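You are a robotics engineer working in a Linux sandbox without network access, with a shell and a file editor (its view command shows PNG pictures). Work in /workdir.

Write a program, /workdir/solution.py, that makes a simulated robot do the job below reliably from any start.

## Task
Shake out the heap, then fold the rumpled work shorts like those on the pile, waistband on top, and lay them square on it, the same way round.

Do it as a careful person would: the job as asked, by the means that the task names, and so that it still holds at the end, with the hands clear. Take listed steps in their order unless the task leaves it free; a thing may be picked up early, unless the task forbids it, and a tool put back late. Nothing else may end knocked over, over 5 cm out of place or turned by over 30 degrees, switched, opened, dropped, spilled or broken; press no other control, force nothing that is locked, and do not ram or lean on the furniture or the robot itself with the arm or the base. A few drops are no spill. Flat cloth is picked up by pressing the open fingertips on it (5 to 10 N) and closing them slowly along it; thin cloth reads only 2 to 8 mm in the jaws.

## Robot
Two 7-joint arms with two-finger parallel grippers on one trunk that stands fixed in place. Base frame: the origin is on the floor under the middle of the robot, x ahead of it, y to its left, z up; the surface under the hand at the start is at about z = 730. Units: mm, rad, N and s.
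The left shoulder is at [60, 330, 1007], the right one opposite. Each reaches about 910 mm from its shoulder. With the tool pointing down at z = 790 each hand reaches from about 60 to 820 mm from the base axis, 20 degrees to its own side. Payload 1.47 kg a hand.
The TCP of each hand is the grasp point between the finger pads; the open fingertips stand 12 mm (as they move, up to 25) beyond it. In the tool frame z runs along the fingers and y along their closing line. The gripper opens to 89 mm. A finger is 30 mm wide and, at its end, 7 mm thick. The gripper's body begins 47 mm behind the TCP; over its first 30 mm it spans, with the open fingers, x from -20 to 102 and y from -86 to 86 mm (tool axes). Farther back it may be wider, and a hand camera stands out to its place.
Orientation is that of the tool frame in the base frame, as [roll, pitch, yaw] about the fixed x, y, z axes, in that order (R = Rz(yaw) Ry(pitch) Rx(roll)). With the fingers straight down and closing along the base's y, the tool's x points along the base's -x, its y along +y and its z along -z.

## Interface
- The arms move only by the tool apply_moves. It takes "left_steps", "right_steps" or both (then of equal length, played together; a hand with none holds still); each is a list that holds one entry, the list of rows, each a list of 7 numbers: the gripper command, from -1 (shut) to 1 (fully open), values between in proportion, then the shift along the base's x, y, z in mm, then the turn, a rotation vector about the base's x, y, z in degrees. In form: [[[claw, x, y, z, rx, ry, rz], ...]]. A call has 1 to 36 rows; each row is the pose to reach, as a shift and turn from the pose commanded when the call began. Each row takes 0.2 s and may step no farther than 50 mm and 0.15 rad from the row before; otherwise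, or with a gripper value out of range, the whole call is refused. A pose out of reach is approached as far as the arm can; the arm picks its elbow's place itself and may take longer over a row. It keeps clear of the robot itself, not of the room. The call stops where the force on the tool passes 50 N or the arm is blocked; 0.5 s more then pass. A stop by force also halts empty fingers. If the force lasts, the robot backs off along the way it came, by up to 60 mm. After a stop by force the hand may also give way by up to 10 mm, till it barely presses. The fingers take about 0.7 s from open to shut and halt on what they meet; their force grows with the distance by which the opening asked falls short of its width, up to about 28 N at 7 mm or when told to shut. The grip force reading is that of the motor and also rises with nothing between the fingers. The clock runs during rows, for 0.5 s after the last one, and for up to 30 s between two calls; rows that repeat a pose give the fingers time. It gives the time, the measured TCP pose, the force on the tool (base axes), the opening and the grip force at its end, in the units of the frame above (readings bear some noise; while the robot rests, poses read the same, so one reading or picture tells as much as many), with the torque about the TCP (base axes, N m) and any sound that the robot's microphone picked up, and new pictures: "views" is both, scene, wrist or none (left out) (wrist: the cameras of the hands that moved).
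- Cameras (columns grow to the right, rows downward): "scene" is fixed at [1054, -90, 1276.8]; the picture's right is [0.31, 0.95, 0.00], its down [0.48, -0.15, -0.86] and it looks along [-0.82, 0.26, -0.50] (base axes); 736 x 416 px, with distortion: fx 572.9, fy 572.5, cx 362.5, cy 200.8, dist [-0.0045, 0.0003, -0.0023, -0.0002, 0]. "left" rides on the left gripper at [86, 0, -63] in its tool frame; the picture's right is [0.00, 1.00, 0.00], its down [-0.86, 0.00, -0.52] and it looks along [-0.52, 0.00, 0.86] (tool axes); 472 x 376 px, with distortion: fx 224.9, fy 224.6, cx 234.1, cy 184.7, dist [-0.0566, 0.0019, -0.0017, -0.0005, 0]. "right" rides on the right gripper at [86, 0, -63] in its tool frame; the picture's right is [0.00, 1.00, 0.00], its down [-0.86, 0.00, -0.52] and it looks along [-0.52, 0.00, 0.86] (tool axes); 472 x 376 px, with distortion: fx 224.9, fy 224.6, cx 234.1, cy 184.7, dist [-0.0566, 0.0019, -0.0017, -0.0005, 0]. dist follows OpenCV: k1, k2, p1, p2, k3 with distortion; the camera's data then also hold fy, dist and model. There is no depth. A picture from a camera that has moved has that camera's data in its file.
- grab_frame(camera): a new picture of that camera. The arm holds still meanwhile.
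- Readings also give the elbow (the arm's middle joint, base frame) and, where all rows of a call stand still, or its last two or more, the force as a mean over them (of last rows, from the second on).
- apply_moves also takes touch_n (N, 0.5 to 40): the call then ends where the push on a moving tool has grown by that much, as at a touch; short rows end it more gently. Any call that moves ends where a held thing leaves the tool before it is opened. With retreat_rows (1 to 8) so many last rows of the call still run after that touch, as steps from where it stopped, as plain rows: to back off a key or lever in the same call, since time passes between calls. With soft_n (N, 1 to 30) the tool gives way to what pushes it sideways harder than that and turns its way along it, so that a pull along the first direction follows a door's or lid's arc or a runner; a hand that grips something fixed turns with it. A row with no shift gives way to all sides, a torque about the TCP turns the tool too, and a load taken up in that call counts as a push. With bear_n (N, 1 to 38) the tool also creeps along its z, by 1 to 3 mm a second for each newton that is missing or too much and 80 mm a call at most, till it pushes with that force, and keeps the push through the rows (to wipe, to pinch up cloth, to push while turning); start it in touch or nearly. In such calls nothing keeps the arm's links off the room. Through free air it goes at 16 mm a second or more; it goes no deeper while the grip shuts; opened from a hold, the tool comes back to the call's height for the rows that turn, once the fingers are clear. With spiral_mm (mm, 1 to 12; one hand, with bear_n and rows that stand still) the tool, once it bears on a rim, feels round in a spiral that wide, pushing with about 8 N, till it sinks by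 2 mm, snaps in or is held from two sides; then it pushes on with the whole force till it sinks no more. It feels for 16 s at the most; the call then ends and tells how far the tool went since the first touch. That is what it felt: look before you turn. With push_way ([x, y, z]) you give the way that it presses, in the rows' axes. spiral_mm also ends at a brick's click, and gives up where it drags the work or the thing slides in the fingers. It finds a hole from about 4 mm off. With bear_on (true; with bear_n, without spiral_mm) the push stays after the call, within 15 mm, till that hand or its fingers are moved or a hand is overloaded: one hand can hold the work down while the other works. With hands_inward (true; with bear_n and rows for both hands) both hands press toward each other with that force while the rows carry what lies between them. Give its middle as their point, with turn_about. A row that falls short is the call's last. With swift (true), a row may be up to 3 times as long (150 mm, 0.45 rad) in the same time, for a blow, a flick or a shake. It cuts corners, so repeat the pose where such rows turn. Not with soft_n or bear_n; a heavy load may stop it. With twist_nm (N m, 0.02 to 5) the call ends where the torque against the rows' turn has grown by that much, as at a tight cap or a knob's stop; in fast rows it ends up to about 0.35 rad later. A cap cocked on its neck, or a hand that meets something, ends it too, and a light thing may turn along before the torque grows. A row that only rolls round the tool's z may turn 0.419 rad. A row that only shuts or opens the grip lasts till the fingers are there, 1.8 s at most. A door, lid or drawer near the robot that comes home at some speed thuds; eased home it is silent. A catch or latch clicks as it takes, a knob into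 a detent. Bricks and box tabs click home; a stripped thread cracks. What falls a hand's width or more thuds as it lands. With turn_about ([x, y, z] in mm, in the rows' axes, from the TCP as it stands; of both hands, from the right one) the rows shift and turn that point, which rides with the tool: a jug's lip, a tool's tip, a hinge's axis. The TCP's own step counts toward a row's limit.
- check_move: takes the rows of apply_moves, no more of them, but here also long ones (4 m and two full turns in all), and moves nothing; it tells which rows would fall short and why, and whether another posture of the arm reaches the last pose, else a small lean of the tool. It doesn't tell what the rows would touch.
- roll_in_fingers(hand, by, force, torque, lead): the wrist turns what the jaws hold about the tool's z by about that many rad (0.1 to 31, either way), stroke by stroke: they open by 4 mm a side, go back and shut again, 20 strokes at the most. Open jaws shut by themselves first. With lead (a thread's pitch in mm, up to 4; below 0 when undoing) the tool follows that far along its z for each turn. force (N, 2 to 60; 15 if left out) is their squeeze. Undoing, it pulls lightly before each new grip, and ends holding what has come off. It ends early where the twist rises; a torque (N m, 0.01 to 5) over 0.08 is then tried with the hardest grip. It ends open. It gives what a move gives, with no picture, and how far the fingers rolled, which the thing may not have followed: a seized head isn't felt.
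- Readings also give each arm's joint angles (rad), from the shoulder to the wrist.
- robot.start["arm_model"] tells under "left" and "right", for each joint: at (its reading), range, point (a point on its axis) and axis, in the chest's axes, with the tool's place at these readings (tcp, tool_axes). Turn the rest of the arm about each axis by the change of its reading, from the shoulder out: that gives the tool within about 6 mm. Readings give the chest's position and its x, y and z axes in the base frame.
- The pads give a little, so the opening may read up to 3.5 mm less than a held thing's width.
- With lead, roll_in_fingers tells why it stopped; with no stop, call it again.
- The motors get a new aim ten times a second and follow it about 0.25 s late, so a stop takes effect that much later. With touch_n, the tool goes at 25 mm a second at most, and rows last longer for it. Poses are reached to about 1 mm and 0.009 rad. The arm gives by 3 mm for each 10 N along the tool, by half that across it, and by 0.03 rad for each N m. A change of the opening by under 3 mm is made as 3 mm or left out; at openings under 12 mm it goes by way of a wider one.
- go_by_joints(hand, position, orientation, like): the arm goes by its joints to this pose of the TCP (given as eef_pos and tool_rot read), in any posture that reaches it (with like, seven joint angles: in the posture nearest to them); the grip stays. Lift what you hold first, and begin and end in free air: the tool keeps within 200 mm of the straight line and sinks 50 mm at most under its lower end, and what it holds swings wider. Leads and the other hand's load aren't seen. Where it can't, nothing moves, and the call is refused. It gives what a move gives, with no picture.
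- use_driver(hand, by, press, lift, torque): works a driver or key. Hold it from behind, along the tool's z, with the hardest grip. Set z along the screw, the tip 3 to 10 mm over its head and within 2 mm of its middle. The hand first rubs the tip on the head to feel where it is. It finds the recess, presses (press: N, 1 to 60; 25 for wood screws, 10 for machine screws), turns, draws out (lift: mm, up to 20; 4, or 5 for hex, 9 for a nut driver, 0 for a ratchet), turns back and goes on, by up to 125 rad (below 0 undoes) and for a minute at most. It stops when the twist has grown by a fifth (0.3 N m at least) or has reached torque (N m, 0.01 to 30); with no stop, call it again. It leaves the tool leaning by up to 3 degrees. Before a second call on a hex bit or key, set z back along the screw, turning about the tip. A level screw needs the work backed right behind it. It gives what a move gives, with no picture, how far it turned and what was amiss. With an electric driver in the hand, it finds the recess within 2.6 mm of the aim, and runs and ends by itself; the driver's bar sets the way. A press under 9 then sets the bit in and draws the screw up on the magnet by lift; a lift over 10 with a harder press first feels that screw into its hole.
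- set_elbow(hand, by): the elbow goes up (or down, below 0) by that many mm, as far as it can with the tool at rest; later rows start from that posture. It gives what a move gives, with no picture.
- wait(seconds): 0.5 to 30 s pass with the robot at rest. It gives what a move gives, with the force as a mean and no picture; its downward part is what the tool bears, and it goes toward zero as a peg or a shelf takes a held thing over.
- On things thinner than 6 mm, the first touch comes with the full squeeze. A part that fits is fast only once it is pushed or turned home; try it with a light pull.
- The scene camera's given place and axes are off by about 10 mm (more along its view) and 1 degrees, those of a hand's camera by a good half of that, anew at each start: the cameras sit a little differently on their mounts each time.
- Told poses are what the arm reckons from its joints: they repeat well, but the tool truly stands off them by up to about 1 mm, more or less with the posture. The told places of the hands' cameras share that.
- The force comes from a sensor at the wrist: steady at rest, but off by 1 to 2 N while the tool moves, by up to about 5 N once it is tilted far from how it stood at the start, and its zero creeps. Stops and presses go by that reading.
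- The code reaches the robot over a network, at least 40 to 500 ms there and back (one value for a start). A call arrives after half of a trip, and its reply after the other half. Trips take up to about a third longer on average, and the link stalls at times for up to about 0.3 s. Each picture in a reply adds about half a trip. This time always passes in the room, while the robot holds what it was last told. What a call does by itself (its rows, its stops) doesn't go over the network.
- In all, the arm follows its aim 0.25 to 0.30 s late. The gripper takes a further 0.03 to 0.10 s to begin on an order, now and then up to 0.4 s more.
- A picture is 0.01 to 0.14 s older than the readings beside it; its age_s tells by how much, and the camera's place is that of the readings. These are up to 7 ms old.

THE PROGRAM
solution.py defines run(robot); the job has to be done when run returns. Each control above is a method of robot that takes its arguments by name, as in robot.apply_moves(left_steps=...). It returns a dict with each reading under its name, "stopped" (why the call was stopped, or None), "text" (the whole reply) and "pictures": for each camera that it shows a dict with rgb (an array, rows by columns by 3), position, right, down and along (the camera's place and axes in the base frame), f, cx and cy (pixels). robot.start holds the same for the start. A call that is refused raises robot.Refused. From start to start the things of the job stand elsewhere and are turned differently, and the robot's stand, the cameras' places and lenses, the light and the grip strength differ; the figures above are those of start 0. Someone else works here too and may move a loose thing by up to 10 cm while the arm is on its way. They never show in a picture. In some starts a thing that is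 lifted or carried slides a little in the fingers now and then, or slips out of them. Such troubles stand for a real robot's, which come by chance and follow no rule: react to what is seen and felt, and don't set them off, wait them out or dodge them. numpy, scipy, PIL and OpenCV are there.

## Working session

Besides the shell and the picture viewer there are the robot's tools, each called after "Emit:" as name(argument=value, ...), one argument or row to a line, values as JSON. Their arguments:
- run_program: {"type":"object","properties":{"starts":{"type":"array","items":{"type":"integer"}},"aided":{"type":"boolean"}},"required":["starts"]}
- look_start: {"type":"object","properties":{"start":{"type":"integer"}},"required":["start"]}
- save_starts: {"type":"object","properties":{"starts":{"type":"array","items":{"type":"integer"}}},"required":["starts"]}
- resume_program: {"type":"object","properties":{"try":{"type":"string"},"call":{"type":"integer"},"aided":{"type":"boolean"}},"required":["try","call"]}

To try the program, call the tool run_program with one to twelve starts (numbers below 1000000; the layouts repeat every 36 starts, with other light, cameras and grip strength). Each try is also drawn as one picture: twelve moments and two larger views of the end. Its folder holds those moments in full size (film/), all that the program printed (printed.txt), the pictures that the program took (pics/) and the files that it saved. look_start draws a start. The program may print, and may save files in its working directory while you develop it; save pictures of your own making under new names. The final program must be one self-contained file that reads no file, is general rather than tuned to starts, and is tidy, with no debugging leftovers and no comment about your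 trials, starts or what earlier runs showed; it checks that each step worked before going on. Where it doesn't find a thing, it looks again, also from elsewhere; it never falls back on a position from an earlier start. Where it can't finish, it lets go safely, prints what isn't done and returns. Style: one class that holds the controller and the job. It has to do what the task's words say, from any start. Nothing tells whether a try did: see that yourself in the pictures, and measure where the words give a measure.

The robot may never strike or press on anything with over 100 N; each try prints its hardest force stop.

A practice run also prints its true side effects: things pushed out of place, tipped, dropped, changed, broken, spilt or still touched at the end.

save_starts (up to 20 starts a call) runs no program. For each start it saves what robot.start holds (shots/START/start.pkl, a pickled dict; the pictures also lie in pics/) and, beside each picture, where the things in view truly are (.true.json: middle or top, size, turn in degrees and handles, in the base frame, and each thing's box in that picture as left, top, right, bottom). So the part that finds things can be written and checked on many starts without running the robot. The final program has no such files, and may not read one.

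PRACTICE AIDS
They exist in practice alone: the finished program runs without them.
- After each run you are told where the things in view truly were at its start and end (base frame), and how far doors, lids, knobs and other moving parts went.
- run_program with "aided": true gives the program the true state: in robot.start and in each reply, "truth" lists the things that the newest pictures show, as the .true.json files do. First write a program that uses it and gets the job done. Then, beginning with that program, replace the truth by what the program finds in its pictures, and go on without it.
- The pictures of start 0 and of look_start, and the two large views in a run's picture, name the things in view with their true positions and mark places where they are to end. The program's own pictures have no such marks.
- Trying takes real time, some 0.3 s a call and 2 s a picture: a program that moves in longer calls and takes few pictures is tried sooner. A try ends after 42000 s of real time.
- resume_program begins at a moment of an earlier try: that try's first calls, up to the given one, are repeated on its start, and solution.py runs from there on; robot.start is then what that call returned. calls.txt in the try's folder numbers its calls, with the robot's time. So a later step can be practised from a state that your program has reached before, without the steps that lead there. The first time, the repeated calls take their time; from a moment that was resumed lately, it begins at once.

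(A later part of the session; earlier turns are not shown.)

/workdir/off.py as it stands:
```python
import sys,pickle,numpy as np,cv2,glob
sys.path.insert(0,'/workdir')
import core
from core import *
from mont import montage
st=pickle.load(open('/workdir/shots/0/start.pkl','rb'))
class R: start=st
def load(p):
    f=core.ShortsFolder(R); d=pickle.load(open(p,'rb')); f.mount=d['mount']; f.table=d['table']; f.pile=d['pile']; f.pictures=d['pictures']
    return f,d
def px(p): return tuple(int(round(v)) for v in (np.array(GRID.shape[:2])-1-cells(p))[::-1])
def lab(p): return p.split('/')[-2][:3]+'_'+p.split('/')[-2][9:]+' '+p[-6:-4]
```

```bash
cd /workdir && sed -n 420,820p core.py
```

```text
        self.rest()
        self.find_pile()
        self.home = self.pile.copy()

    def view_pile(self, height):
        """The silhouettes of the pile and of other cloth in view; it is looked for near, then farther off."""
        middle = np.array([540.0, 620.0]) if self.pile is None else self.pile[:2]
        for shift in ((0, 0), (0, 120), (0, -120)):
            self.pictures = [self.look(left=self.eye([*(middle + shift + aside), self.table + 450], 0, lean))["left"]
                             for aside, lean in (((0, 40), (22, 0)), ((110, -60), (8, 10)))]
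            parts = self.blobs(self.cloth_map(self.pictures, self.table + height, skip_pile=False), 30000)
            if parts:
                return sorted(parts, key=lambda part: -GRID[part][:, 1].mean())
        raise Unfinished("the pile is not to be seen")

    def find_pile(self):
        """Finds where the pile lies and how it is turned, unless its outline is unclear."""
        mask = self.view_pile(PILE_TOP + (-6 if self.pile_shape is PACKET else 14))[0]
        place, misfit = fit(self.pile_shape, mask, range(-45, 46, 15))
        along = placed(GRID[mask] - place[:2], [0, 0, -place[2]])[:, 0]
        near, far = self.pile_shape[:, 0].min() - along.min(), along.max() - self.pile_shape[:, 0].max()
        staggered = 15 < near + far < 50        # the upper pair has slid on the lower one: their middle counts
        if self.pile is None or np.percentile(abs(misfit), 75) < (20 if staggered else 7):
            self.pile = place + staggered * np.r_[(far - near) / 2 * toward(place[2]), 0]

    def floor(self, point):
        """The height of what lies under the cloth at this point: table, board or pile."""
        u, v = placed(point - self.pile[:2], [0, 0, -self.pile[2]])
        if abs(u) < 160 and abs(v) < 180:
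            return self.table + PILE_TOP
        return self.table + (BOARD_TOP if max(abs(u - 4), abs(v - 5)) < BOARD_HALF + 20 else 0)

    def free_width(self):
        """How far to the left the table is free of the board."""
        return placed(np.array([(1, -1), (-1, -1)]) * BOARD_HALF + (4, 5), self.pile)[:, 1].min()

    def find_edge(self):
        """The y of the table's right edge, as the sharpest line along x that all pictures agree on."""
        xs, ys = np.arange(260, 800, 6.0), np.arange(-180, 20, 1.0)
        points, scores = np.stack(np.broadcast_arrays(xs[:, None], ys, self.table), -1), []
        for pic in self.pictures:
            u, v = self.project(pic, points)
            colour = np.log(cv2.remap(pic["rgb"].astype(np.float32), u, v, cv2.INTER_LINEAR) + 8)
            shown = cv2.remap(self.clear_of_fingers(pic), u, v, cv2.INTER_NEAREST).all(1)
            change = np.linalg.norm(ndimage.gaussian_filter1d(colour, 1.5, axis=1, order=1), axis=2)
            scores.append(np.median(change[shown], 0))
        return ys[np.argmax(np.min(scores, 0))]

    def survey(self):
        """Looks at the free part of the table from above. Returns the shorts' silhouette, or None."""
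        self.move({h: self.at(h, np.r_[self.pose[h][:2], max(self.pose[h][2], self.table + 150)]) for h in HANDS})
        self.move({"right": self.rest_pose("right")})
        self.straighten("right")
        for views in ((([620, 180, 1230], (22, -5)), ([420, 180, 1230], (10, -5))),
                      (([720, 80, 1180], (30, -10)), ([520, 420, 1230], (15, 0)))):
            self.pictures = [self.look(left=self.eye(place, 0, lean))["left"] for place, lean in views]
            self.straighten("left")
            if self.edge is None:
                self.edge = self.find_edge()
            parts = self.blobs(self.cloth_map(self.pictures, self.table + 6), 12000)
            if parts:
                return parts[0]
        return None

    def feel_table(self, mask):
        """Touches a bare spot of the table to learn its height."""
        spots = np.array([(x, y) for x in (320, 520, 700) for y in (40, 180, 320)], float)
        spot = spots[np.argmax(distance_to(mask)(spots))]
        low, high = (self.stance("left", spot, 0, 0, self.table + height, turns=[0])[0] for height in (-15, 25))
        self.move({"left": self.at("left", high[:3] + (0, 0, 150), 0, SHUT)}, {"left": high})
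        if not self.move({"left": low}, step=2.5, touch_n=4):
            self.table = self.pose["left"][2] + 24 * self.rotation(self.pose["left"])[2, 2]
        self.move({"left": self.shifted("left", (0, 0, 170))})

    def trace_seam(self, start, along, inward, length, height):
        """Follows the thin dark line under the waistband, whose upper edge sets out from start.

        Returns how clear it is and its points."""
        steps, depths = np.arange(0, length, 4.0), np.arange(-20, 104, 2.0)
        points = start + steps[:, None, None] * along + depths[:, None] * inward
        dark = np.zeros((len(steps), len(depths) - 6))
        for pic in self.pictures:
            u, v = self.project(pic, np.dstack([points, np.full(points.shape[:2], height)]))
            shade = cv2.remap(np.log(pic["rgb"].mean(2) + 5).astype(np.float32), u, v, cv2.INTER_CUBIC)
            shown = cv2.remap(self.clear_of_fingers(pic), u, v, cv2.INTER_NEAREST)[:, 3:-3] > 0
            line = np.minimum(shade[:, :-6], shade[:, 6:]) - shade[:, 3:-3] - 0.5 * abs(shade[:, :-6] - shade[:, 6:])
            dark = np.maximum(dark, shown * ndimage.median_filter(ndimage.maximum_filter1d(line, 2, axis=1), (5, 1)))
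        score = np.clip(dark / 0.035, 0, 2) - 1
        score[0] -= 1e3 * (abs(depths[3:-3] - 42) > 14)
        for row, last in zip(score[1:], score):
            row += np.maximum(last, ndimage.maximum_filter1d(last, 3) - 1)
        end, depth = np.unravel_index(np.argmax(score), score.shape)
        seam = []
        for step in range(end, -1, -1):
            if seam:
                depth = np.argmax(score[step] - np.abs(np.arange(score.shape[1]) - depth) ** 10.0)
            seam.insert(0, points[step, depth + 3])
        return score.max(), np.array(seam)

    @staticmethod
    def tips(rim):
        """Indices of a rim's convex corners."""
        turn = bends(rim)[0]
        return np.flatnonzero((turn > 30) & (turn == ndimage.maximum_filter1d(turn, 13, mode="wrap")))

    def waistband(self, mask):
        """The waistband's upper edge, from a corner on as far as it shows: (points, way inward, whether whole)."""
        rim, distance = smooth_rim(mask), distance_to(mask)
        tips, options = self.tips(rim), [(18, None, None, False)]
        for tip in tips:
            for side in (1, -1):
                run = rim[(tip + side * np.arange(8, 38)) % len(rim)]
                along = unit(run[-1] - run[0])
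                inward = side * np.array([-along[1], along[0]])
                if abs((run - run[0]) @ inward).max() > 12:
                    continue
                start = run.mean(0) + ((rim[tip] - run.mean(0)) @ along) * along
                score, seam = self.trace_seam(start, along, inward, 440, self.table + 8)
                if 45 < len(seam) < 105 and abs(distance(seam[14:36]) + 47).max() < 22:
                    edge = seam - 42 * inward
                    edge[0] = rim[tip]
                    last = min(rim[tips], key=lambda point: np.linalg.norm(point - edge[-1]))
                    whole = 322 < np.linalg.norm(last - edge[0]) < 410 and abs((last - edge[-1]) @ inward) < 32 \
                        and np.linalg.norm(last - edge[-1]) < 90
                    if whole:
                        edge[-1] = last
                    options.append((score + 20 * whole, edge, inward, whole))
        return max(options, key=lambda option: option[0])[1:]

    # ---- Handling cloth ----

    def can_pinch(self, point, *fingers):
        """Whether a point lies on the table, with the open fingers (offsets from it) clear of the pile."""
        return point[0] > TABLE_NEAR + 20 and point[1] > self.edge + 20 \
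            and all(self.floor(point + finger) < self.table + 20 for finger in (0, *fingers))

    def tipped(self, tip, yaw, lean=(0, 0), grip=SHUT):
        """The pose that has the middle of the fingertips at this place."""
        pose = np.r_[tip, yaw, lean, grip]
        pose[:3] -= (12 if grip == OPEN else 24) * self.rotation(pose)[:, 2]
        return pose

    def stance(self, hand, point, yaw, slack=60, height=None, grip=SHUT, turns=range(-3, 4), least_lean=-20):
        """A pose with both fingertips level on a point, as near the yaw or its opposite as the arm can; its cost."""
        bearing = heading(point - self.shoulder[hand][:2])
        height = self.floor(point) if height is None else height
        options = [(1e4, None)]
        for off in np.arange(-slack, slack + 1, 7.5):
            for turn in yaw + off + 180 * np.array(turns):
                for lean in np.arange(least_lean, 46, 5.0) if abs(turn - bearing) < 150 else ():
                    pose = self.tipped([*point, height + 12 * abs(toward(lean)[1])], turn, lean * toward(turn), grip)
                    span = self.stretch_of(hand, pose)
                    if span < 640:
                        options.append((0.5 * abs(off) + 0.6 * abs(lean) + 0.05 * abs(turn - bearing)
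                                        + max(span - 625, 0) + 0.5 * max(CRAMPED[hand] - span, 0), pose))
        return min(options, key=lambda option: option[0])[::-1]

    def closing_way(self, pose, out):
        """The level direction of the closing line, on the side of out; zero where it runs across that."""
        way = self.rotation(pose)[:2, 1]
        share = 0 if out is None else way @ out
        return np.r_[way * np.sign(share) * (abs(share) > 0.5), 0]

    def pinch(self, poses, outs=None, opening=60.0, clear=100.0, press=7.0):
        """Presses the open fingers on the cloth, shuts them and lifts a little. Returns True if all hands hold it.

        With ways out of the cloth, the inner finger stays at the pose and the outer one comes to it."""
        slide = {h: self.closing_way(p, outs and outs[h]) * opening / 2 for h, p in poses.items()}

        def over(height):
            return {h: np.r_[p[:3] + slide[h] + (0, 0, height), p[3:6], opening / 44.5 - 1] for h, p in poses.items()}
        high = {h: self.at(h, p[:3] + [0, 0, 60], p[3], p[6]) for h, p in over(clear).items()}
        self.move(high, over(clear))
        idle = self.pushes(poses)
        press += max(idle.mean(), 0)
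        if self.move(over(12)):
            for _ in range(4):
                self.move({h: self.shifted(h) for h in poses}, {"rows": 3}, bear_n=press)
                if (self.pushes(poses) - idle).min() > 2.5:
                    break
            shut = {h: self.shifted(h, -slide[h], SHUT) for h in poses}
            for _ in range(2):
                if self.move(dict(shut, rows=5), {"rows": 2}, bear_n=press):
                    break
            self.move({h: self.shifted(h, (0, 0, 25)) for h in poses})
            if self.holds(*poses):
                self.holding = set(poses)
                return True
        self.let_go(poses)
        return False

    def pushes(self, hands):
        """The force that each hand reads against its fingertips."""
        return np.array([-self.rotation(self.pose[h])[:, 2] @ self.reading[h + "_wrist_force"] for h in hands])

    def holds(self, *hands):
        return all(self.pose[h][6] == SHUT and self.reading[h + "_width"] > 0.8 for h in hands)

    def let_go(self, hands):
        """Opens the fingers, draws them back and lifts the hands clear."""
        self.holding -= set(hands)
        self.released = [self.pose[h][:2] for h in hands]
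        back = {h: self.shifted(h, -60 * self.rotation(self.pose[h])[:, 2], 0.0) for h in hands}
        self.move(dict({h: self.shifted(h, grip=0.0) for h in hands}, rows=2), {"rows": 1})
        self.move(back, {h: self.at(h, np.r_[p[:2], max(p[2], self.table + 200)], grip=0.0) for h, p in back.items()})

    def smooth_out(self, outs, opening=45.0, press=3.0):
        """Lets go at the table, the outer finger of each hand stroking the pinched edge out of its pleat."""
        slide = {h: self.closing_way(self.pose[h], out) * opening / 2 for h, out in outs.items()}
        press += max(self.pushes(outs).mean(), 0)
        self.move({h: self.shifted(h) for h in outs}, {"rows": 1}, bear_n=press)
        self.move(dict({h: self.shifted(h, slide[h], opening / 44.5 - 1) for h in outs}, rows=4), {"rows": 1},
                  bear_n=press)
        self.released = [self.pose[h][:2] for h in outs]
        self.move({h: self.shifted(h, (0, 0, 8)) for h in outs}, {"rows": 2},
                  {h: self.shifted(h, (0, 0, 50)) for h in outs})

    def shake(self, hands, size=110):
        """Shakes what the hands hold up and down and to and fro."""
        legs = [{h: self.shifted(h, size * np.array(by)) for h in hands}
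                for by in ((0, 0, -1), (0, 0, 0), (0, 0, -1), (0, 0, 0), (0.55, 0, -0.2), (-0.3, 0, 0), (0, 0, 0))]
        self.move(*legs, {"rows": 2}, step=140, swift=True)

    def carry(self, *stations, step=48.0, way=None, **options):
        """Moves through stations {hand: (place, yaw)}, leaning the hands on the way as their reach asks."""
        now = {h: self.pose[h][:4] for h in stations[0]}
        legs = []
        for station in stations:
            goal = {h: np.r_[place, now[h][3] if yaw is None else yaw] for h, (place, yaw) in station.items()}
            count = int(np.ceil(max(np.linalg.norm((goal[h] - now[h])[:3]) for h in now) / (2.9 * step) + 1e-6))
            for i in range(count):
                between = {h: now[h] + (goal[h] - now[h]) * (i + 1) / count for h in now}
                legs.append({h: self.at(h, p[:3], p[3], way=way) for h, p in between.items()})
            now = goal
        return self.move(*legs, step=step, **options)

    # ---- The board under the pile ----

    def plan_push(self, way, length, turn, aside, mask):
        """Poses of the left hand for a push at aside mm from an edge's middle, or None if it can't be made."""
        start = np.r_[placed([4, 5], self.pile), self.pile[2] + way]

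        def station(part, gap=0.0):
            angle = turn * part
            middle = start[:2] + length * part * np.sinc(angle / 360) * toward(start[2] + angle / 2)
            return placed([-BOARD_HALF - 14 - gap, aside], [*middle, start[2] + angle]), start[2] + angle

        stations = [station(0, 24)] + [station(part) for part in np.linspace(0, 1, int(length / 60) + 2)]
        stations.append(station(1, 12))
        point, angle = stations[0]
        if mask is not None and distance_to(mask)(placed([(0, -50), (0, 50)], [*point, angle])).min() < 28:
            return None
        plans = [[self.stance("left", point, angle, 0, self.table + 4, OPEN, [k], -20 if k % 2 else 20)
                  for point, angle in stations] for k in range(-3, 3)]
        poses, costs = zip(*min(plans, key=lambda plan: sum(cost for _, cost in plan)))
        return poses if sum(costs) < 1e4 else None

    def push_board(self, way, length, turn, mask):
        """Slides the board along one of its axes with the open left fingers, turning it on the way."""
        lever = -135 ** 2 * np.radians(1) / length        # mm off the middle for each degree of turn
        for aside in sorted(np.arange(-130, 131, 20.0), key=lambda aside: abs(aside - lever * turn)):
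            forced = (aside - np.clip(aside - lever * turn, -30, 30)) / lever
            part = min(1, 14 / max(abs(forced - turn), 1))
            poses = self.plan_push(way, length * part, forced * part, aside, mask)
            if poses:
                break
        else:
            return False
        for back in (0, 22):
            start = poses[0] - np.r_[back * toward(self.pile[2] + way), np.zeros(5)]
            high, low = (start + [0, 0, height, 0, 0, 0, 0] for height in (130, 48))
            self.move({"left": self.at("left", high[:3] + [0, 0, 60], high[3], OPEN)}, {"left": high}, {"left": low})
            if self.move({"left": start}, touch_n=5) or self.pose["left"][2] < start[2] + 5:
                if self.move(*({"left": pose} for pose in poses[1:]), step=20):
                    self.pile += part * np.r_[length * toward(self.pile[2] + way + forced * part / 2), forced]
                break
        self.move({"left": self.shifted("left", (0, 0, 130))})
        self.find_pile()
        return True

    def move_board(self, goal, tolerance, mask=None):
        """Slides the board till the pile lies at goal [x, y, turn]."""
        for _ in range(8):
            turn = goal[2] - self.pile[2]
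            u, v = placed(goal[:2] - self.pile[:2], [0, 0, -self.pile[2] - turn / 2])
            if max(abs(u), abs(v)) < tolerance and abs(turn) < tolerance / 2.5:
                return True
            pushes = [(90 if v > 0 else -90, abs(v)), (0 if u > 0 else 180, abs(u))]
            pushes = [push for push in pushes if push[1] > tolerance] or [max(pushes, key=lambda push: push[1])]
            for way, length in pushes:
                share = turn * length / sum(push[1] for push in pushes)
                if self.push_board(way, max(length, abs(share) / 0.37), share, mask):
                    break
            else:
                return False
        return False

    def check_pile(self):
        """Looks whether someone has moved the pile; the place where it belongs then moves with it."""
        before = self.pile
        self.find_pile()
        if np.linalg.norm((self.pile - before)[:2]) > 35:
            self.home += self.pile - before

    def has_room(self):
        return self.free_width() > self.edge + 545

    def make_room(self, mask=None):
        """Slides the board to the left if the spread shorts would reach it. Returns True if it pushed."""
        rim = spaced(placed(PACKET, self.pile), 10)
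        if self.has_room() or mask is not None and distance_to(mask)(rim).min() < 30:
            return False
        length = max(self.edge + 775 - self.pile[1], 30)
        return self.push_board(90, length, np.clip(-self.pile[2], -0.3 * length, 0.3 * length), mask)

    # ---- Shaking out ----

    def tip_grips(self, mask):
        """Places to pinch at the silhouette's corners: (point, direction out of the cloth, sharpness)."""
        rim = smooth_rim(mask)
        turn, out = bends(rim)
        grips = []
        for index in self.tips(rim):
            for inset in (22, 35, 50, 70):
                point, across = rim[index] - inset * out[index], 30 * toward(heading(out[index]) + 90)
                if self.can_pinch(point, across, -across):
                    grips.append((point, heading(out[index]), turn[index]))
                    break
        return grips

    def hang_by_one(self, mask):
        """Lifts the shorts by the corner that hung lowest, shakes them and draws them out over the table.

        Halved shorts are lifted by their upper layer alone, so that they fall open."""
        halved = self.history[-2] in ("halved", "take")
        origin = self.released[0] if len(self.released) == 1 else GRID[mask].mean(0)
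        options = [(1e3, None)]
        for point, out, sharpness in () if halved else self.tip_grips(mask):
            pose, cost = self.stance("left", point, out)
            options.append((cost - np.linalg.norm(point - origin) - 0.2 * sharpness, pose))
        pose = min(options, key=lambda option: option[0])[1]
        if pose is None:
            depth = ndimage.distance_transform_edt(mask) * CELL
            inner = GRID[depth >= min(45 if halved else 24, depth.max())]
            point = inner[np.argmin(np.linalg.norm(inner - ((680, 30) if halved else (480, 180)), axis=1))]
            pose = self.stance("left", point, 0, 90)[0]
        if pose is None:
            raise Unfinished("the shorts lie out of reach")
        opening, press = (40, 5) if halved else (70, 7)
        if self.pinch({"left": pose}, opening=opening, clear=140, press=press):
            self.shake_and_draw_out()

    def shake_and_draw_out(self):
        """Shakes what the left hand holds and draws it out over the table."""
        side = np.clip(self.free_width() - 110, 110, 420)
        self.carry({"left": ([*self.pose["left"][:2], self.pose["left"][2] + 180], None)},
                   {"left": ([600, min(side, 200), self.table + 670], 0)})
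        self.shake(["left"])
        self.carry({"left": ([800, side, self.table + 600], None)}, {"left": ([760, side - 30, self.table + 430], None)},
                   {"left": ([310, 50, self.table + 50], None)})
        self.let_go(["left"])

    def put_down(self):
        """Clears the empty hands away and lays what a hand still holds on the free part of the table."""
        empty = [h for h in HANDS if h not in self.holding]
        try:
            if empty:
                self.let_go(empty)
                self.move({h: self.rest_pose(h) for h in empty})
            self.released = []
            if len(self.holding) == 2:
                self.lay_toward_robot(np.linalg.norm((self.pose["left"] - self.pose["right"])[:2]))
            for hand in list(self.holding):
                rise = np.r_[self.pose[hand][:2], max(self.pose[hand][2], self.table + 400)]
                self.carry({hand: (rise, None)}, *({hand: ([x, 90, self.table + height], 20)}
                                                   for x, height in ((620, 560), (760, 440), (480, 60))))
                self.let_go([hand])
        except Slipped:
            self.put_down()

    def plan_pair(self, points, yaws):
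        """Plans a pinch at two points, the left hand's first: (cost, poses, swing that brings them abreast)."""
        swing = wrap(90 - heading(points[0] - points[1]))
        poses, cost = {}, 0.5 * abs(swing)
        for hand, point, yaw in zip(HANDS, points, yaws):
            poses[hand], price = self.stance(hand, point, wrap(yaw, 180))
            cost += price
        if cost < 1e3 and abs(swing) < 125 and self.clearance(poses) > 15:
            return cost, poses, swing
        return np.inf, None, None

    def lift_pair(self, poses, swing, widest, yaws=None):
        """Brings two pinched places up abreast, draws the cloth between them taut and shakes it. Returns the gap."""
        swung = {h: np.clip(poses[h][3] + swing, -110, 135) for h in HANDS}
        yaws = swung if yaws is None else {h: np.clip(swung[h] + wrap(yaws[h] - swung[h], 180), -135, 135) for h in HANDS}
        first = np.linalg.norm((poses["left"] - poses["right"])[:2])
        gap, middle = min(first - 10, widest), (poses["left"] + poses["right"])[:2] / 2
        stations = []
        for part in (0.0, 0.33, 0.67, 1.0):
            half = toward(90 - swing * (1 - part)) * (first - 10 + (gap - first + 10) * part) / 2
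            centre = middle + (np.array([560, 180]) - middle) * part
```

```bash
cd /workdir && sed -n 820,1209p core.py
```

```text
            centre = middle + (np.array([560, 180]) - middle) * part
            stations.append({h: ([*(centre + side * half), self.table + 170 + 430 * part],
                                 poses[h][3] + (yaws[h] - poses[h][3]) * part) for h, side in SIDES})
        self.carry(*stations)
        if gap < widest - 5:
            self.move({h: self.shifted(h, [0, side * (widest - gap) / 2, 0]) for h, side in SIDES}, touch_n=2.5)
            self.move({h: self.shifted(h, [0, -3 * side, 0]) for h, side in SIDES})
        self.shake(HANDS)
        return self.pose["left"][1] - self.pose["right"][1]

    def abreast(self, x, y, height, gap):
        return {h: ([x, y + side * gap / 2, self.table + height], None) for h, side in SIDES}

    def lay_toward_robot(self, gap):
        """Draws what hangs from both hands over the table, so that its lower end lies far from the robot."""
        room = min(self.free_width(), self.edge + 600) - self.edge
        y = self.edge + room / 2 + 10
        far = min(y + 60, 60 + gap / 2)
        self.carry(*(self.abreast(*station) for station in (
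            (790, far, 565, gap), (808, far, 505, gap), (765, far, 415, gap), (650, (y + far) / 2, 378, gap),
            (300, y, 45, min(gap, room - 70)))))
        self.let_go(HANDS)

    def lay_flat(self, gap, outs, aside):
        """Draws shorts that hang by the waist over the table: hems near, the right seam just over its edge."""
        middle = self.edge + HOLD_WIDTH - LAY_OVERHANG - 5 + aside
        yaws = {h: np.clip(self.pose[h][3] + SLANT, -135, 135) for h in HANDS}

        def corners(x):
            y = middle + (x - 483) * np.tan(np.radians(SLANT))
            return {h: (x, y) + side * gap / 2 * toward(90 + SLANT) for h, side in SIDES}
        self.carry(*({h: ([*point, self.table + height], yaws[h]) for h, point in corners(x).items()}
                     for x, height in ((215, 560), (220, 425), (380, 395), (690, 75))))
        self.touch_down(corners(712), {h: toward(heading(out) + SLANT) for h, out in outs.items()})

    def touch_down(self, points, outs):
        """Brings the pinched corners down to these points and lets go of them."""
        self.holding = set()
        poses = {h: self.stance(h, points[h], self.pose[h][3], 45, self.table + 6, turns=[0])[0] for h in HANDS}
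        if all(pose is not None for pose in poses.values()) and self.move(poses, step=25):
            self.smooth_out(outs)
        else:
            self.let_go(HANDS)

    def hold_by_waist(self, mask):
        """Takes the shorts by their waistband and lays them flat. Returns False if it is not at hand."""
        edge, inward, whole = self.waistband(mask)
        length, distance = 0 if edge is None else np.linalg.norm(edge[-1] - edge[0]), distance_to(mask)
        whole = whole and length > 345
        if length < 280 or not whole and self.history[-1] == "band":
            return False
        way = (edge[-1] - edge[0]) / length
        hidden = not whole and distance(edge[0] + 357 * way + 15 * inward)[0] < -6
        whole = length > 322 and not hidden     # a corner may be turned under
        if whole:
            other = edge[::-1], True
        elif hidden:
            other = np.vstack([edge[:86], edge[0] + 372 * way])[::-1], True
        else:
            other = edge[:-12][:72][::-1], False
        grips = []
        for end, corner in ((edge, True), other):
            along = unit(end[20] - end[3])
            deeper = unit(inward - (inward @ along) * along)
            points = end[0] + np.array([(26, 26), (34, 30), (44, 34)] if corner else [(0, 40)]) @ [along, deeper]
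            point, out = points[np.argmin(np.maximum(distance(points), -14))], -unit(deeper + corner * along)
            if not self.can_pinch(point, 45 * out) or distance(point)[0] > -8:
                return False
            grips.append((point, out, corner))
        options = [(*self.plan_pair([left[0], right[0]], [heading(left[1]) + 90, heading(right[1]) + 90]),
                    dict(left=left, right=right)) for left, right in (grips, grips[::-1])]
        _, poses, swing, grips = min(options, key=lambda option: option[0])
        if poses is None:
            return False
        self.history.append("waist" if whole else "band")
        if self.pinch(poses, {h: grips[h][1] for h in HANDS}, 45):
            slants = {h: 45 * side * grips[h][2] for h, side in SIDES}
            gap = self.lift_pair(poses, swing, 375, {h: slants[h] - 90 for h in HANDS})
            self.lay_flat(gap, {h: toward(slants[h]) for h in HANDS}, np.sign(sum(slants.values())) * (172 - gap / 2))
        else:
            self.history[-1] = "missed"
        return True

    def was_just_held(self, point):
        """Whether a point lies near the line between the places where the hands last let go."""
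        return bool(self.released) and np.linalg.norm(
            np.linspace(self.released[0], self.released[-1], 20) - point, axis=1).min() < 115

    def hold_by_tips(self, mask):
        """Takes the shorts by two corners far apart, spreads and shakes them. Returns False if none will do."""
        worn, pairs = self.held_twice if self.history[-1] == "tips" else [], []
        grips = [grip for grip in self.tip_grips(mask) if all(np.linalg.norm(grip[0] - point) > 115 for point in worn)]
        just_held = [int(self.was_just_held(grip[0])) for grip in grips]
        for i, a in enumerate(grips):
            for j, b in enumerate(grips[:i]):
                length = way_through(mask, a[0], b[0])
                fresh = just_held[i] + just_held[j] < (1 if self.history[-1] in ("waist", "band") else 2)
                if length > 400 and np.linalg.norm(a[0] - b[0]) > 200 and fresh:
                    pairs.append((length + 2 * (min(a[2], 70) + min(b[2], 70)), a, b))
        for _, a, b in sorted(pairs, key=lambda pair: -pair[0])[:3]:
            _, poses, swing = min((self.plan_pair([left[0], right[0]], [left[1], right[1]])
                                   for left, right in ((a, b), (b, a))), key=lambda plan: plan[0])
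            if poses:
                again = [self.history[-1] == "tips" and self.was_just_held(poses[h][:2]) for h in HANDS]
                self.history.append("tips")
                if self.pinch(poses):
                    self.lay_toward_robot(self.lift_pair(poses, swing, 570))
                self.held_twice = [point for point, twice in zip(self.released, again) if twice]
                return True
        return False

    def spread(self, mask, smooth):
        """Takes the shorts one step nearer to lying flat; a hold that has just left them creased is not repeated."""
        last = self.history[-1]
        circling = self.history[-3:-1] == ["waist", "tips"] or "one" not in self.history[-7:]
        stuck = self.history[-2:] == ["missed"] * 2 or last == "waist" and not smooth and circling
        if self.has_room() and last != "begun" and not stuck:
            if (smooth or last != "waist") and self.hold_by_waist(mask):
                return
            legs_free = last in ("waist", "band") and mask.sum() > 0.8 * fill(placed(FLAT, [750, 300, 0])).sum()
            if (legs_free or last in ("one", "tips")) and self.history[-4:] != ["tips"] * 4 and self.hold_by_tips(mask):
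                return
        self.history.append("one")
        self.hang_by_one(mask)

    # ---- Folding ----

    @staticmethod
    def sides_at(mask, place, s):
        """How far the silhouette reaches to the right and to the left of the centre line, s from the waist."""
        across = np.arange(-380, 380, 1.0)
        inside = across[distance_to(mask)(placed(np.c_[np.full(len(across), -s), across], place)) < 0]
        return (inside.min(), inside.max()) if len(inside) else (0.0, 0.0)

    def lies_flat(self, mask):
        """The shorts' place if they lie flat with their hems near; else None."""
        place, misfit = fit(FLAT, mask, [SLANT], self.edge)
        limit = min(13 + 3 * self.history.count("waist"), 24)
        right, left = self.sides_at(mask, place, 150)
        corner_shows = distance_to(mask)(placed([-473, 294], place))[0] < limit + 12
        return place if np.percentile(abs(misfit), 90) < limit and left - right > 463 and corner_shows else None

    def overhangs(self, place):
        """How far the right seam stands over the table's edge, at the cross fold and at the hem."""
        return self.edge - placed([(-HOLD_AT, -HOLD_WIDTH), (-470, -294)], place)[:, 1]

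    def lack_of_room(self, place):
        """How far flat shorts have to go to the left, lest they slide off the table once they are halved."""
        return max(self.overhangs(place) - (35, 46))

    def lies_halved(self, mask):
        """The shorts' place if one leg lies on the other; else None."""
        place, misfit = fit(HALF, mask, [SLANT], self.edge)
        covered = self.sides_at(mask, place, HOLD_AT - 20)[1] > -18
        return place if covered and np.percentile(abs(misfit), 90) < 24 and abs(place[2] - SLANT) < 14 else None

    def fold_in_half(self, mask, place):
        """Lays the left leg on the right one, held by its side seam and by its hem corner. Returns True if they held."""
        left = toward(place[2] + 90)
        drag = max(self.lack_of_room(place), 0) * left
        rim = placed(smooth_rim(mask) - place[:2], [0, 0, -place[2]])
        grips = {"left": (np.array([-100, self.sides_at(mask, place, 100)[1]]) - 22 * toward(70), 70, 0),
                 "right": (rim[np.argmax(rim @ toward(135))] + (27, -19), TAB_WAY, TAB_SHORT)}
        poses, start, end, outs = {}, {}, {}, {}
        for hand, (point, out, short) in grips.items():
            start[hand], end[hand] = (placed(p, place) + drag for p in (point, point * [1, -1] + (0, short)))
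            outs[hand] = toward(place[2] + out)
            poses[hand] = self.stance(hand, start[hand], place[2] + out - 90, 15, self.table)[0]
        if any(pose is None for pose in poses.values()):
            return False
        if not self.pinch({h: pose - np.r_[drag, np.zeros(5)] for h, pose in poses.items()}, outs, 42):
            return False
        self.holding = set()
        if np.linalg.norm(drag) > 3:
            self.move({h: self.shifted(h, np.r_[drag, -12]) for h in HANDS}, step=12)
        turns = {"left": 2 * wrap(place[2] - poses["left"][3], 180), "right": -82 - poses["right"][3]}
        ahead = toward(place[2])

        def arc(part, rise, slack):
            leg = {}
            for h in HANDS:
                tip = np.r_[start[h] + (end[h] - start[h]) * part + (h == "right") * slack * ahead,
                            self.table + (12 if h == "left" else 16) + rise * np.linalg.norm(end[h] - start[h]) / 2]
                yaw = poses[h][3] + part * turns[h]
                lean = self.at(h, tip + (0, 0, 24), yaw, way=toward(yaw) if h == "left" else left)[4:6]
                leg[h] = self.tipped(tip, yaw, lean)
            return leg
        held = self.move(arc(0.06, 0.25, 0.3 * SLACK), arc(0.25, 0.6, 0.8 * SLACK), arc(0.5, 0.78, SLACK),
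                         arc(0.75, 0.6, SLACK), step=40)
        held = self.move(arc(0.94, 0.25, SLACK), step=25) and held
        taut = arc(0.94, 0.25, 0)["right"]
        touched = not self.move({"right": taut}, step=3.5, touch_n=2.5)
        slack = touched * ((self.pose["right"] - taut)[:2] @ ahead + 3)
        held = self.move(arc(1, 0, slack), step=25) and held and slack < 12 and self.holds(*HANDS)
        for hand, wipe, rise in (("right", 38 * toward(place[2] - 168), 4), ("left", -42 * left, 8)):
            self.move({hand: self.shifted(hand, grip=-0.1), "rows": 3}, {"rows": 2},
                      {hand: self.shifted(hand, np.r_[wipe, rise], -0.1), "rows": 3},
                      {hand: self.shifted(hand, np.r_[wipe - 15 * left, 60], -0.1)})
        self.released = []
        return held

    def take_at_fold(self, mask, place):
        """Grips all layers at either end of the cross fold. Returns the gap between the fingertips, or None.

        The left hand pinches the centre fold; the right one takes the seams over the table's edge from the side."""
        turn = place[2] - SKEW
        left = toward(turn + 90)
        fold = placed([-HOLD_AT, self.sides_at(mask, place, HOLD_AT - 20)[1]], place)
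        pose = self.stance("left", fold - INSET * left, turn, 0, self.table + 4, turns=[0])[0]
        right = placed([-HOLD_AT, self.sides_at(mask, place, HOLD_AT)[0]], place)
        pull = self.edge - OVERHANG - min(right[1], fold[1] - HOLD_WIDTH + 10)
        seam = fold - left * (fold[1] - self.edge + 9) / left[1]

        def slid(way):
            return {"left": pose + np.r_[way * left, 6, np.zeros(4)]}

        def beside(back, height, grip):
            lying = self.tipped([*(seam - back * left), self.table + height], turn, 85 * left)
            return {"right": np.r_[lying[:6], grip]}
        if pose is None or not self.pinch({"left": pose}, {"left": left}, INSET + 20, press=8):
            return None
        self.holding = set()
        self.move(slid(0), slid(pull), step=12)
        arrived = self.move(beside(80, 170, OPEN), beside(80, -8, OPEN), beside(12, -8, OPEN))
        for attempt in range(4 * arrived):
            self.move(beside(-19, -8, OPEN), touch_n=8)
            self.move(dict(beside(-13, 2, 0.4), rows=2), beside(-3, 8, 0.26), {"rows": 2}, beside(0, 5, -0.4),
                      beside(0, 4, SHUT), {"rows": 2})
            width = self.reading["right_width"]
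            if self.holds(*HANDS) and (2.85 if attempt < 2 else 0) < width < 14:
                self.holding = set(HANDS)
                return np.linalg.norm(fold - seam) + pull - INSET
            if width >= 14:     # the jaws have the table's top
                seam = seam - 5 * left
            else:               # the jaws have one leg at the most: both hands draw the shorts farther out
                pull -= 16
                self.move({**slid(pull), **beside(16, 4, SHUT)}, step=6)
            self.move(dict(right=self.shifted("right", grip=OPEN), rows=3), beside(16, -8, OPEN))
        self.let_go(HANDS)
        return None

    def drape_on_pile(self, gap):
        """Lets both ends hang from the cross fold and draws them onto the pile, the legs underneath."""
        turn = heading(self.pose["right"][4:6]) - 90
        yaw = self.pose["left"][3] - turn
        here = (self.pose["left"][:3] + 24 * self.rotation(self.pose["left"])[:, 2])[:2]

        def hold(point, angle, height, low=0.0):
            left = toward(angle + 90)
            return {"left": self.tipped([*point, height], yaw + angle, 10 * (1 - low) * toward(angle)),
                    "right": self.tipped([*(point - (gap - 1) * left), height], angle, (85 - 25 * low) * left)}

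        def over(u, height, low=0.0):
            point = placed([u, PACKET[:, 1].max() - INSET - 3 + 8 * low], self.pile)
            return hold(point, self.pile[2], self.table + PILE_TOP + height, low)
        if not self.move(hold(here, turn, self.table + 40), hold(here, turn, self.table + 370), step=35):
            raise Slipped
        self.shake(HANDS, 60)
        if not (self.move(over(200, 280), {"rows": 3})
                and self.move(over(200, 212), over(110, 200), over(10, 115, 0.4), step=20)):
            raise Slipped
        self.holding = set()
        for _ in range(2):
            if self.move(over(-77, 45, 0.9), over(-105, 26, 1), over(-105, 16, 1), step=15):
                break
        self.leave_packet()

    def leave_packet(self):
        """Frees one hand after the other from the cross fold, while the other one keeps the packet in place."""
        out = {h: np.r_[side * toward(self.pile[2] + 90), 0] for h, side in SIDES}

        def draw_out(hand, rise):
            self.move({hand: self.shifted(hand, (0, 0, rise), -0.6), "rows": 3}, {"rows": 2})
            self.move({hand: self.shifted(hand, 50 * out[hand])}, step=15)
        draw_out("left", 4)
        self.move(*({"left": self.shifted("left", way * out["left"] + (0, 0, rise))}
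                    for way, rise in ((10, 50), (-85, 50))), {"rows": 1})
        self.move({"left": self.shifted("left", (0, 0, -42))}, step=15)
        self.move({"left": self.shifted("left")}, {"rows": 4}, bear_n=5, bear_on=True)
        draw_out("right", 7)
        self.move({h: self.shifted(h, 10 * out[h] + (0, 0, 50)) for h in HANDS},
                  {h: self.at(h, self.pose[h][:3] + 70 * out[h] + (0, 0, 220)) for h in HANDS})
        self.move({"right": self.rest_pose("right")})

    def measure_packet(self):
        """How far cloth reaches beyond the pile's near, right, far and left edge, and how creased its top is."""
        parts = self.view_pile(PILE_TOP + 14)
        self.pile_shape = placed(smooth_rim(parts[0], 10) - self.pile[:2], [0, 0, -self.pile[2]])
        rim = placed(GRID[np.any(parts, 0)] - self.pile[:2], [0, 0, -self.pile[2]])
        beyond = np.r_[PACKET.min(0) - rim.min(0), rim.max(0) - PACKET.max(0)]
        shade = np.log(self.top_view(self.pictures[0], self.table + PILE_TOP + 20)[0].mean(2) + 5)
        creases = ndimage.gaussian_filter(shade, 2) - ndimage.gaussian_filter(shade, 7)
        return beyond, creases[fill(placed([(-95, 0), (60, 0), (60, 115), (-95, 115)], self.pile))].std()

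    def lies_neatly(self):
        """Whether the shorts lie smooth and square on the pile, judged more strictly while there is time to spare."""
        beyond, creases = self.measure_packet()
        limit = np.interp(self.reading["t"], (600, PATIENCE - REFOLD), (17, 23))
        return (beyond - (3, 6, 0, 0)).max() < limit and creases < 0.04

    def lift_off_pile(self):
        """Takes the badly laid shorts off the pile again."""
        self.history.append("one")
        self.make_room()
        for spot, opening in (((85, 45), 40), ((-40, 30), 40), ((-40, 30), 55)):
            pose = self.stance("left", placed(spot, self.pile), self.pile[2], 90, self.table + PILE_TOP + 14)[0]
            if pose is not None and self.pinch({"left": pose}, opening=opening, press=5):
                self.pile_shape = PACKET
                self.carry({"left": ([*pose[:2], self.table + 480], None)})
                self.shake_and_draw_out()
                self.find_pile()
                return
        raise Unfinished("the shorts lie on the pile, but not neatly")

    # ---- The job ----

    def advance(self):
        """Looks at the shorts and takes the next step. Returns True once they lie neatly on the pile."""
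        mask = self.survey()
        if mask is None:
            if "take" not in self.history[-4:]:
                raise Unfinished("the shorts are not to be seen on the table")
            self.lift_off_pile()
            return False
        if not self.history:
            self.feel_table(mask)
            self.history.append("begun")
        last, place = self.history[-1], None
        if last in ("halved", "take") and "halved" in self.history[-3:]:
            halved = self.lies_halved(mask)
            if halved is not None:
                return self.lay_on_pile(mask, halved)
        if last in ("waist", "band", "missed") and self.history[-3:] != ["missed"] * 3:
            place = self.lies_flat(mask)
        if place is not None and -43 < self.lack_of_room(place) < 25 and abs(place[2] - SLANT) < 6:
            self.history.append("halved" if self.fold_in_half(mask, place) else "missed")
        elif not self.make_room(mask):
            self.spread(mask, place is not None)
        return False

    def lay_on_pile(self, mask, place):
        """Brings the pile within reach of both hands, then folds the halved shorts across onto it."""
        self.check_pile()
        if np.linalg.norm((self.pile - NEAR_SPOT)[:2]) > 40:
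            if not self.move_board(NEAR_SPOT, 15, mask) and np.linalg.norm((self.pile - NEAR_SPOT)[:2]) > 40:
                self.history.append("missed")
            return False
        self.rest()
        self.history.append("take")
        gap = self.take_at_fold(mask, place)
        if gap is None:
            return False
        self.drape_on_pile(gap)
        if self.lies_neatly():
            return True
        if self.reading["t"] > PATIENCE - REFOLD:
            raise Unfinished("the shorts lie on the pile, but not neatly")
        self.lift_off_pile()
        return False

    def fold_onto_pile(self):
        self.get_bearings()
        for _ in range(ROUNDS):
            if self.reading["t"] > PATIENCE and self.history[-1] not in ("waist", "halved"):
                break
            try:
                if self.advance():
                    return
            except Slipped:
                self.history.append("missed")
                self.put_down()
        raise Unfinished("the shorts could not be folded neatly")

    def tidy_up(self):
        """Lets go, slides the board back to its place and takes the hands away."""
        if any(pose[6] < OPEN or pose[2] < self.table + 150 for pose in self.pose.values()):
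            self.put_down()
        self.rest()
        if self.home is not None:
            self.move_board(self.home, 18)
            self.rest()
            if np.linalg.norm((self.pile - self.home)[:2]) > 40 or abs(self.pile[2] - self.home[2]) > 20:
                raise Unfinished("the board is not back in its place")

    def work(self):
        for step in (self.fold_onto_pile, self.tidy_up):
            try:
                step()
            except (Unfinished, self.robot.Refused) as trouble:
                print("Not done:", trouble)
```

```bash
cd /workdir && cmp core.py tmp/core032.py && echo same && ls tmp/*.py | tr '\n' ' ' && cat tmp/story.py && cat tmp/cand.py && cat tmp/res032.py && ls -d */ | tr '\n' ' '
```

```text
same
tmp/air.py tmp/area.py tmp/bandeval.py tmp/bands.py tmp/bandshow.py tmp/cand.py tmp/core012.py tmp/core017.py tmp/core019.py tmp/core020.py tmp/core021.py tmp/core023.py tmp/core025.py tmp/core026.py tmp/core028.py tmp/core029.py tmp/core030.py tmp/core031.py tmp/core032.py tmp/dev019.py tmp/dry.py tmp/dry2.py tmp/dry3.py tmp/e1.py tmp/e2.py tmp/e3.py tmp/e30.py tmp/e31.py tmp/e31b.py tmp/exp012.py tmp/exp019.py tmp/exp_reh.py tmp/f1.py tmp/f2.py tmp/f3.py tmp/face.py tmp/fiteval.py tmp/flat3.py tmp/foldfilm.py tmp/grip.py tmp/half.py tmp/halfeval.py tmp/halfeval2.py tmp/neat.py tmp/pileshift.py tmp/piletest.py tmp/predict.py tmp/prof.py tmp/replay.py tmp/res032.py tmp/sharp.py tmp/side.py tmp/slips.py tmp/solution032.py tmp/steps.py tmp/story.py tmp/t.py tmp/t1.py tmp/t2.py tmp/tipeval.py tmp/tipshow.py tmp/tmpl.py tmp/v1.py tmp/v2.py tmp/v3.py tmp/v4.py tmp/v5.py tmp/v6.py tmp/v7.py tmp/why.py tmp/wtest.py import sys; sys.path[:0]=['/workdir','/workdir/tmp']
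from replay import *
ALL=pickle.load(open('tmp/all032.pkl','rb'))
ims=[];labs=[]
for k in map(int,sys.argv[1:]):
    f=core.ShortsFolder(R); f.mount,ev=ALL[k]; prev=None; lastkind=None
    for i,(kind,P) in enumerate(ev):
        if kind=='survey':
            im=top(f,P,736)[90:,215:]
            small=cv2.resize(im,(40,40),interpolation=cv2.INTER_AREA).astype(float)[:,12:]
            if prev is not None and abs(small-prev).mean()<1.6: lastkind=kind; gapn=P[0]['n']; continue
            prev=small; ims.append(im); labs.append('%d %d'%(k,P[0]['n'])); gapn=P[0]['n']
        elif i>1 and ev[i-1][0]=='pile' and ev[i-2][0]=='survey' and P[0]['n']-ev[i-1][1][0]['n']>22:
            im=top(f,P,790)[110:,75:]; im=im[:ims[-1].shape[0],:ims[-1].shape[1]]
            pad=np.zeros_like(ims[-1]); pad[:im.shape[0],:im.shape[1]]=im
            ims.append(pad); labs.append('%d %d DRAPE'%(k,P[0]['n']))
cv2.imwrite('tmp/a.png',montage(ims,11,0.37,labs)); print(len(ims))
import sys; sys.path.insert(0,'/workdir')
from off import *
for name in sys.argv[1:]:
    r,s,k=name.split('_'); p='runs/%s_start%s/top_%s.pkl'%(r,s,k)
    f,d=load(p); mask=d['mask']; f.edge=-81; f.released=d['held']
    t=d['truth']; C=np.array(t['own_corners']+[t['neck']])[:,:2]
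    g=f.tip_grips(mask); nm=lambda q:'HhWwN'[np.argmin(np.linalg.norm(C-q,axis=1))] if np.linalg.norm(C-q,axis=1).min()<60 else '-'
    print(name,d['history'],[(nm(a[0]),a[0].round().tolist(),round(a[2]),f.was_just_held(a[0])) for a in g])
    for i,a in enumerate(g):
        for b in g[:i]:
            L=way_through(mask,a[0],b[0]); D=np.linalg.norm(a[0]-b[0])
            if L>400 and D>200:
                c=min(f.plan_pair([l[0],r[0]],[l[1],r[1]])[0] for l,r in((a,b),(b,a)))
                print('   ',nm(a[0]),nm(b[0]),round(L),round(D),round(L+2*(min(a[2],70)+min(b[2],70))),round(c) if c<1e5 else c)
R={220:([563,690],[[661,531,784],[630,548,782],[712,701,802],[715,677,783],[686,846,775]],(584,671,-78),(579,676,-81)),
221:([463,577],[[495,415,776],[518,398,784],[591,524,773],[600,565,787],[581,710,775]],(463,562,-87),(461,562,-89)),
222:([557,625],[[651,471,788],[622,483,777],[690,633,783],[691,615,761],[670,772,762]],(531,607,-75),(550,623,-75)),
224:([496,705],[[535,534,791],[508,533,785],[642,667,802],[641,651,785],[660,829,781]],(508,686,-97),(502,693,-99)),
225:([575,715],[[653,549,789],[615,569,775],[735,709,787],[737,687,795],[711,854,774]],(594,692,-83),(587,695,-86)),
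226:([494,616],[[548,441,764],[517,462,779],[643,593,800],[642,569,788],[655,736,769]],(512,608,-89),(504,605,-92)),
227:([467,569],[[514,392,765],[490,421,782],[621,543,796],[627,524,784],[622,701,777]],(489,557,-89),(481,555,-92)),
228:([472,660],[[486,533,775],[512,472,778],[602,602,782],[603,633,798],[618,775,776]],(475,642,-95),(471,645,-96)),
229:([526,662],[[534,499,775],[576,489,787],[655,585,785],[668,627,794],[685,760,776]],(537,639,-96),(530,646,-98)),
230:([565,608],[[662,439,770],[638,473,784],[707,612,798],[724,602,785],[679,768,776]],(578,588,-77),(572,594,-80)),
231:([532,671],[[587,576,775],[614,533,775],[684,639,782],[672,687,812],[632,814,771]],(553,634,-78),(551,639,-81))}
if __name__=='__main__':
    import sys; sys.path.insert(0,'/workdir')
    import numpy as np
    from core import placed
    for k,(c,P,top,low) in R.items():
        P=np.array(P,float); L=placed(P[:,:2]-top[:2],[0,0,-(top[2]+90)])
        print(k,'mid',placed(np.subtract(c,top[:2]),[0,0,-(top[2]+90)]).round(),'H',L[0].round(),L[1].round(),'W',L[2].round(),L[3].round(),'neck',L[4].round(),'z',(P[:,2]-774).astype(int),'| right out %.0f far out %.0f'%(-158.5-L[:,1].min(),L[:,0].max()-139),'lower',placed(np.subtract(low[:2],top[:2]),[0,0,-(top[2]+90)]).round())
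__pycache__/ pics/ runs/ shots/ start0/ tmp/ 
```

```bash
cd /workdir && cat tmp/why.py; cat tmp/replay.py; nproc; uptime
```

```text
import sys; sys.path[:0]=['/workdir','/workdir/tmp']
from replay import *
from multiprocessing import Pool
ALL=pickle.load(open('tmp/all032.pkl','rb'))
def lane(k):
    f=core.ShortsFolder(R); f.mount,ev=ALL[k]; out=[]; S=[]; D=[]
    for i,(kind,P) in enumerate(ev):
        if kind=='pile':
            it=iter(P*3); f.look=lambda **kw:{'left':next(it)}
            if i>1 and ev[i-1][0]=='pile' and ev[i-2][0]=='survey' and P[0]['n']-ev[i-1][1][0]['n']>22:
                b,c=f.measure_packet(); out.append('%d %d DRAPE beyond %s creases %.3f'%(k,P[0]['n'],b.round(),c)); D.append((k,P,f.pile.copy()))
            else:
                if i+1<len(ev) and ev[i+1][0]=='survey' and f.pile_shape is not PACKET and ev[i-1][0]=='pile':
                    f.pile_shape=PACKET
                keep=f.pile
                try: f.find_pile()
                except Exception as e: pass
            continue
        f.pictures=P
        if f.edge is None: f.edge=f.find_edge()
        parts=f.blobs(f.cloth_map(P,f.table+6),12000)
        if not parts: continue
        mask=parts[0]; S.append((k,P[0]['n'],mask,f.pile.copy(),f.edge))
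        if mask.sum()*4>165000:
            place,m=fit(FLAT,mask,[SLANT],f.edge)
            if np.percentile(abs(m),90)<30:
                r,l=f.sides_at(mask,place,150)
                out.append('%d %d flat p90 %.0f max %.0f w%.0f corner %.0f lack %.0f turn %.1f'%(k,P[0]['n'],np.percentile(abs(m),90),abs(m).max(),l-r,distance_to(mask)(placed([-473,294],place))[0],f.lack_of_room(place),place[2]))
        elif mask.sum()*4>85000:
            place,m=fit(HALF,mask,[SLANT],f.edge)
            if np.percentile(abs(m),90)<30 and abs(place[2]-SLANT)<15:
                out.append('%d %d   half p90 %.0f max %.0f sides %s over %s turn %.1f'%(k,P[0]['n'],np.percentile(abs(m),90),abs(m).max(),np.array(f.sides_at(mask,place,HOLD_AT)),f.overhangs(place).round(),place[2]))
    return out,S,D
if __name__=='__main__':
    res=Pool(6).map(lane,range(220,232))
    for out,_,_ in res:
        last=None
        for l in out:
            if not ('half' in l and last and 'half' in last): print(l)
            last=l
    pickle.dump(([s for r in res for s in r[1]],[d for r in res for d in r[2]]),open('tmp/s032.pkl','wb'))
"""rebuilds mounts, surveys and pile views of an unaided try from its pictures"""
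import sys,json; sys.path.insert(0,'/workdir')
from off import *
def pic(p):
    d=json.load(open(p[:-3]+'json')); d={k:(np.array(v,float) if isinstance(v,list) else v) for k,v in d.items()}
    d['rgb']=cv2.imread(p)[...,::-1].copy(); d['hand']='left'; d['n']=int(p.split('/')[-1][:3]); return d
def rebuild(d):
    f=core.ShortsFolder(R); P=[pic(p) for p in sorted(glob.glob(d+'/pics/*_left.png'))][1:]
    f.calibrate(P[:5]); ev=[]
    for a,b in zip(P[5:],P[6:]):
        if abs(a['position'][2]-1180)<12 and abs(b['position'][2]-1180)<12 and np.linalg.norm(b['position'][:2]-a['position'][:2]-(110,-100))<15: ev.append(('pile',[a,b]))
        elif np.linalg.norm(a['position']-(620,180,1230))<15: ev.append(('survey',[a,b]))
    return f,ev
def top(f,pictures,h):
    tot=np.zeros(GRID.shape[:2]+(3,)); W=np.zeros(GRID.shape[:2])
    for p in pictures:
        c,sh=f.top_view(p,h); w=sh*(1e-12+ndimage.distance_transform_edt(sh)**3); tot+=c*w[...,None]; W+=w
    return np.ascontiguousarray(np.clip(tot/np.maximum(W,1e-13)[...,None]*1.35,0,255).astype('u1')[::-1,::-1,::-1])
def pile_view(f,pictures,pile):
    U,V=np.meshgrid(np.arange(200,-200,-2.),np.arange(220,-200,-2.),indexing='ij')
    P=placed(np.dstack([U,V]),pile); P=np.dstack([P,np.full(U.shape,f.table+44+16)])
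    u,v=f.project(pictures[0],P); im=cv2.remap(pictures[0]['rgb'].astype('f4'),u,v,cv2.INTER_CUBIC)
    g=np.median(im[60:140,60:110]); return np.ascontiguousarray(np.clip((im-g)*2.2+130,0,255).astype('u1')[...,::-1])
2
 07:33:29 up 1 day,  5:08,  0 users,  load average: 0.20, 1.15, 0.69
```

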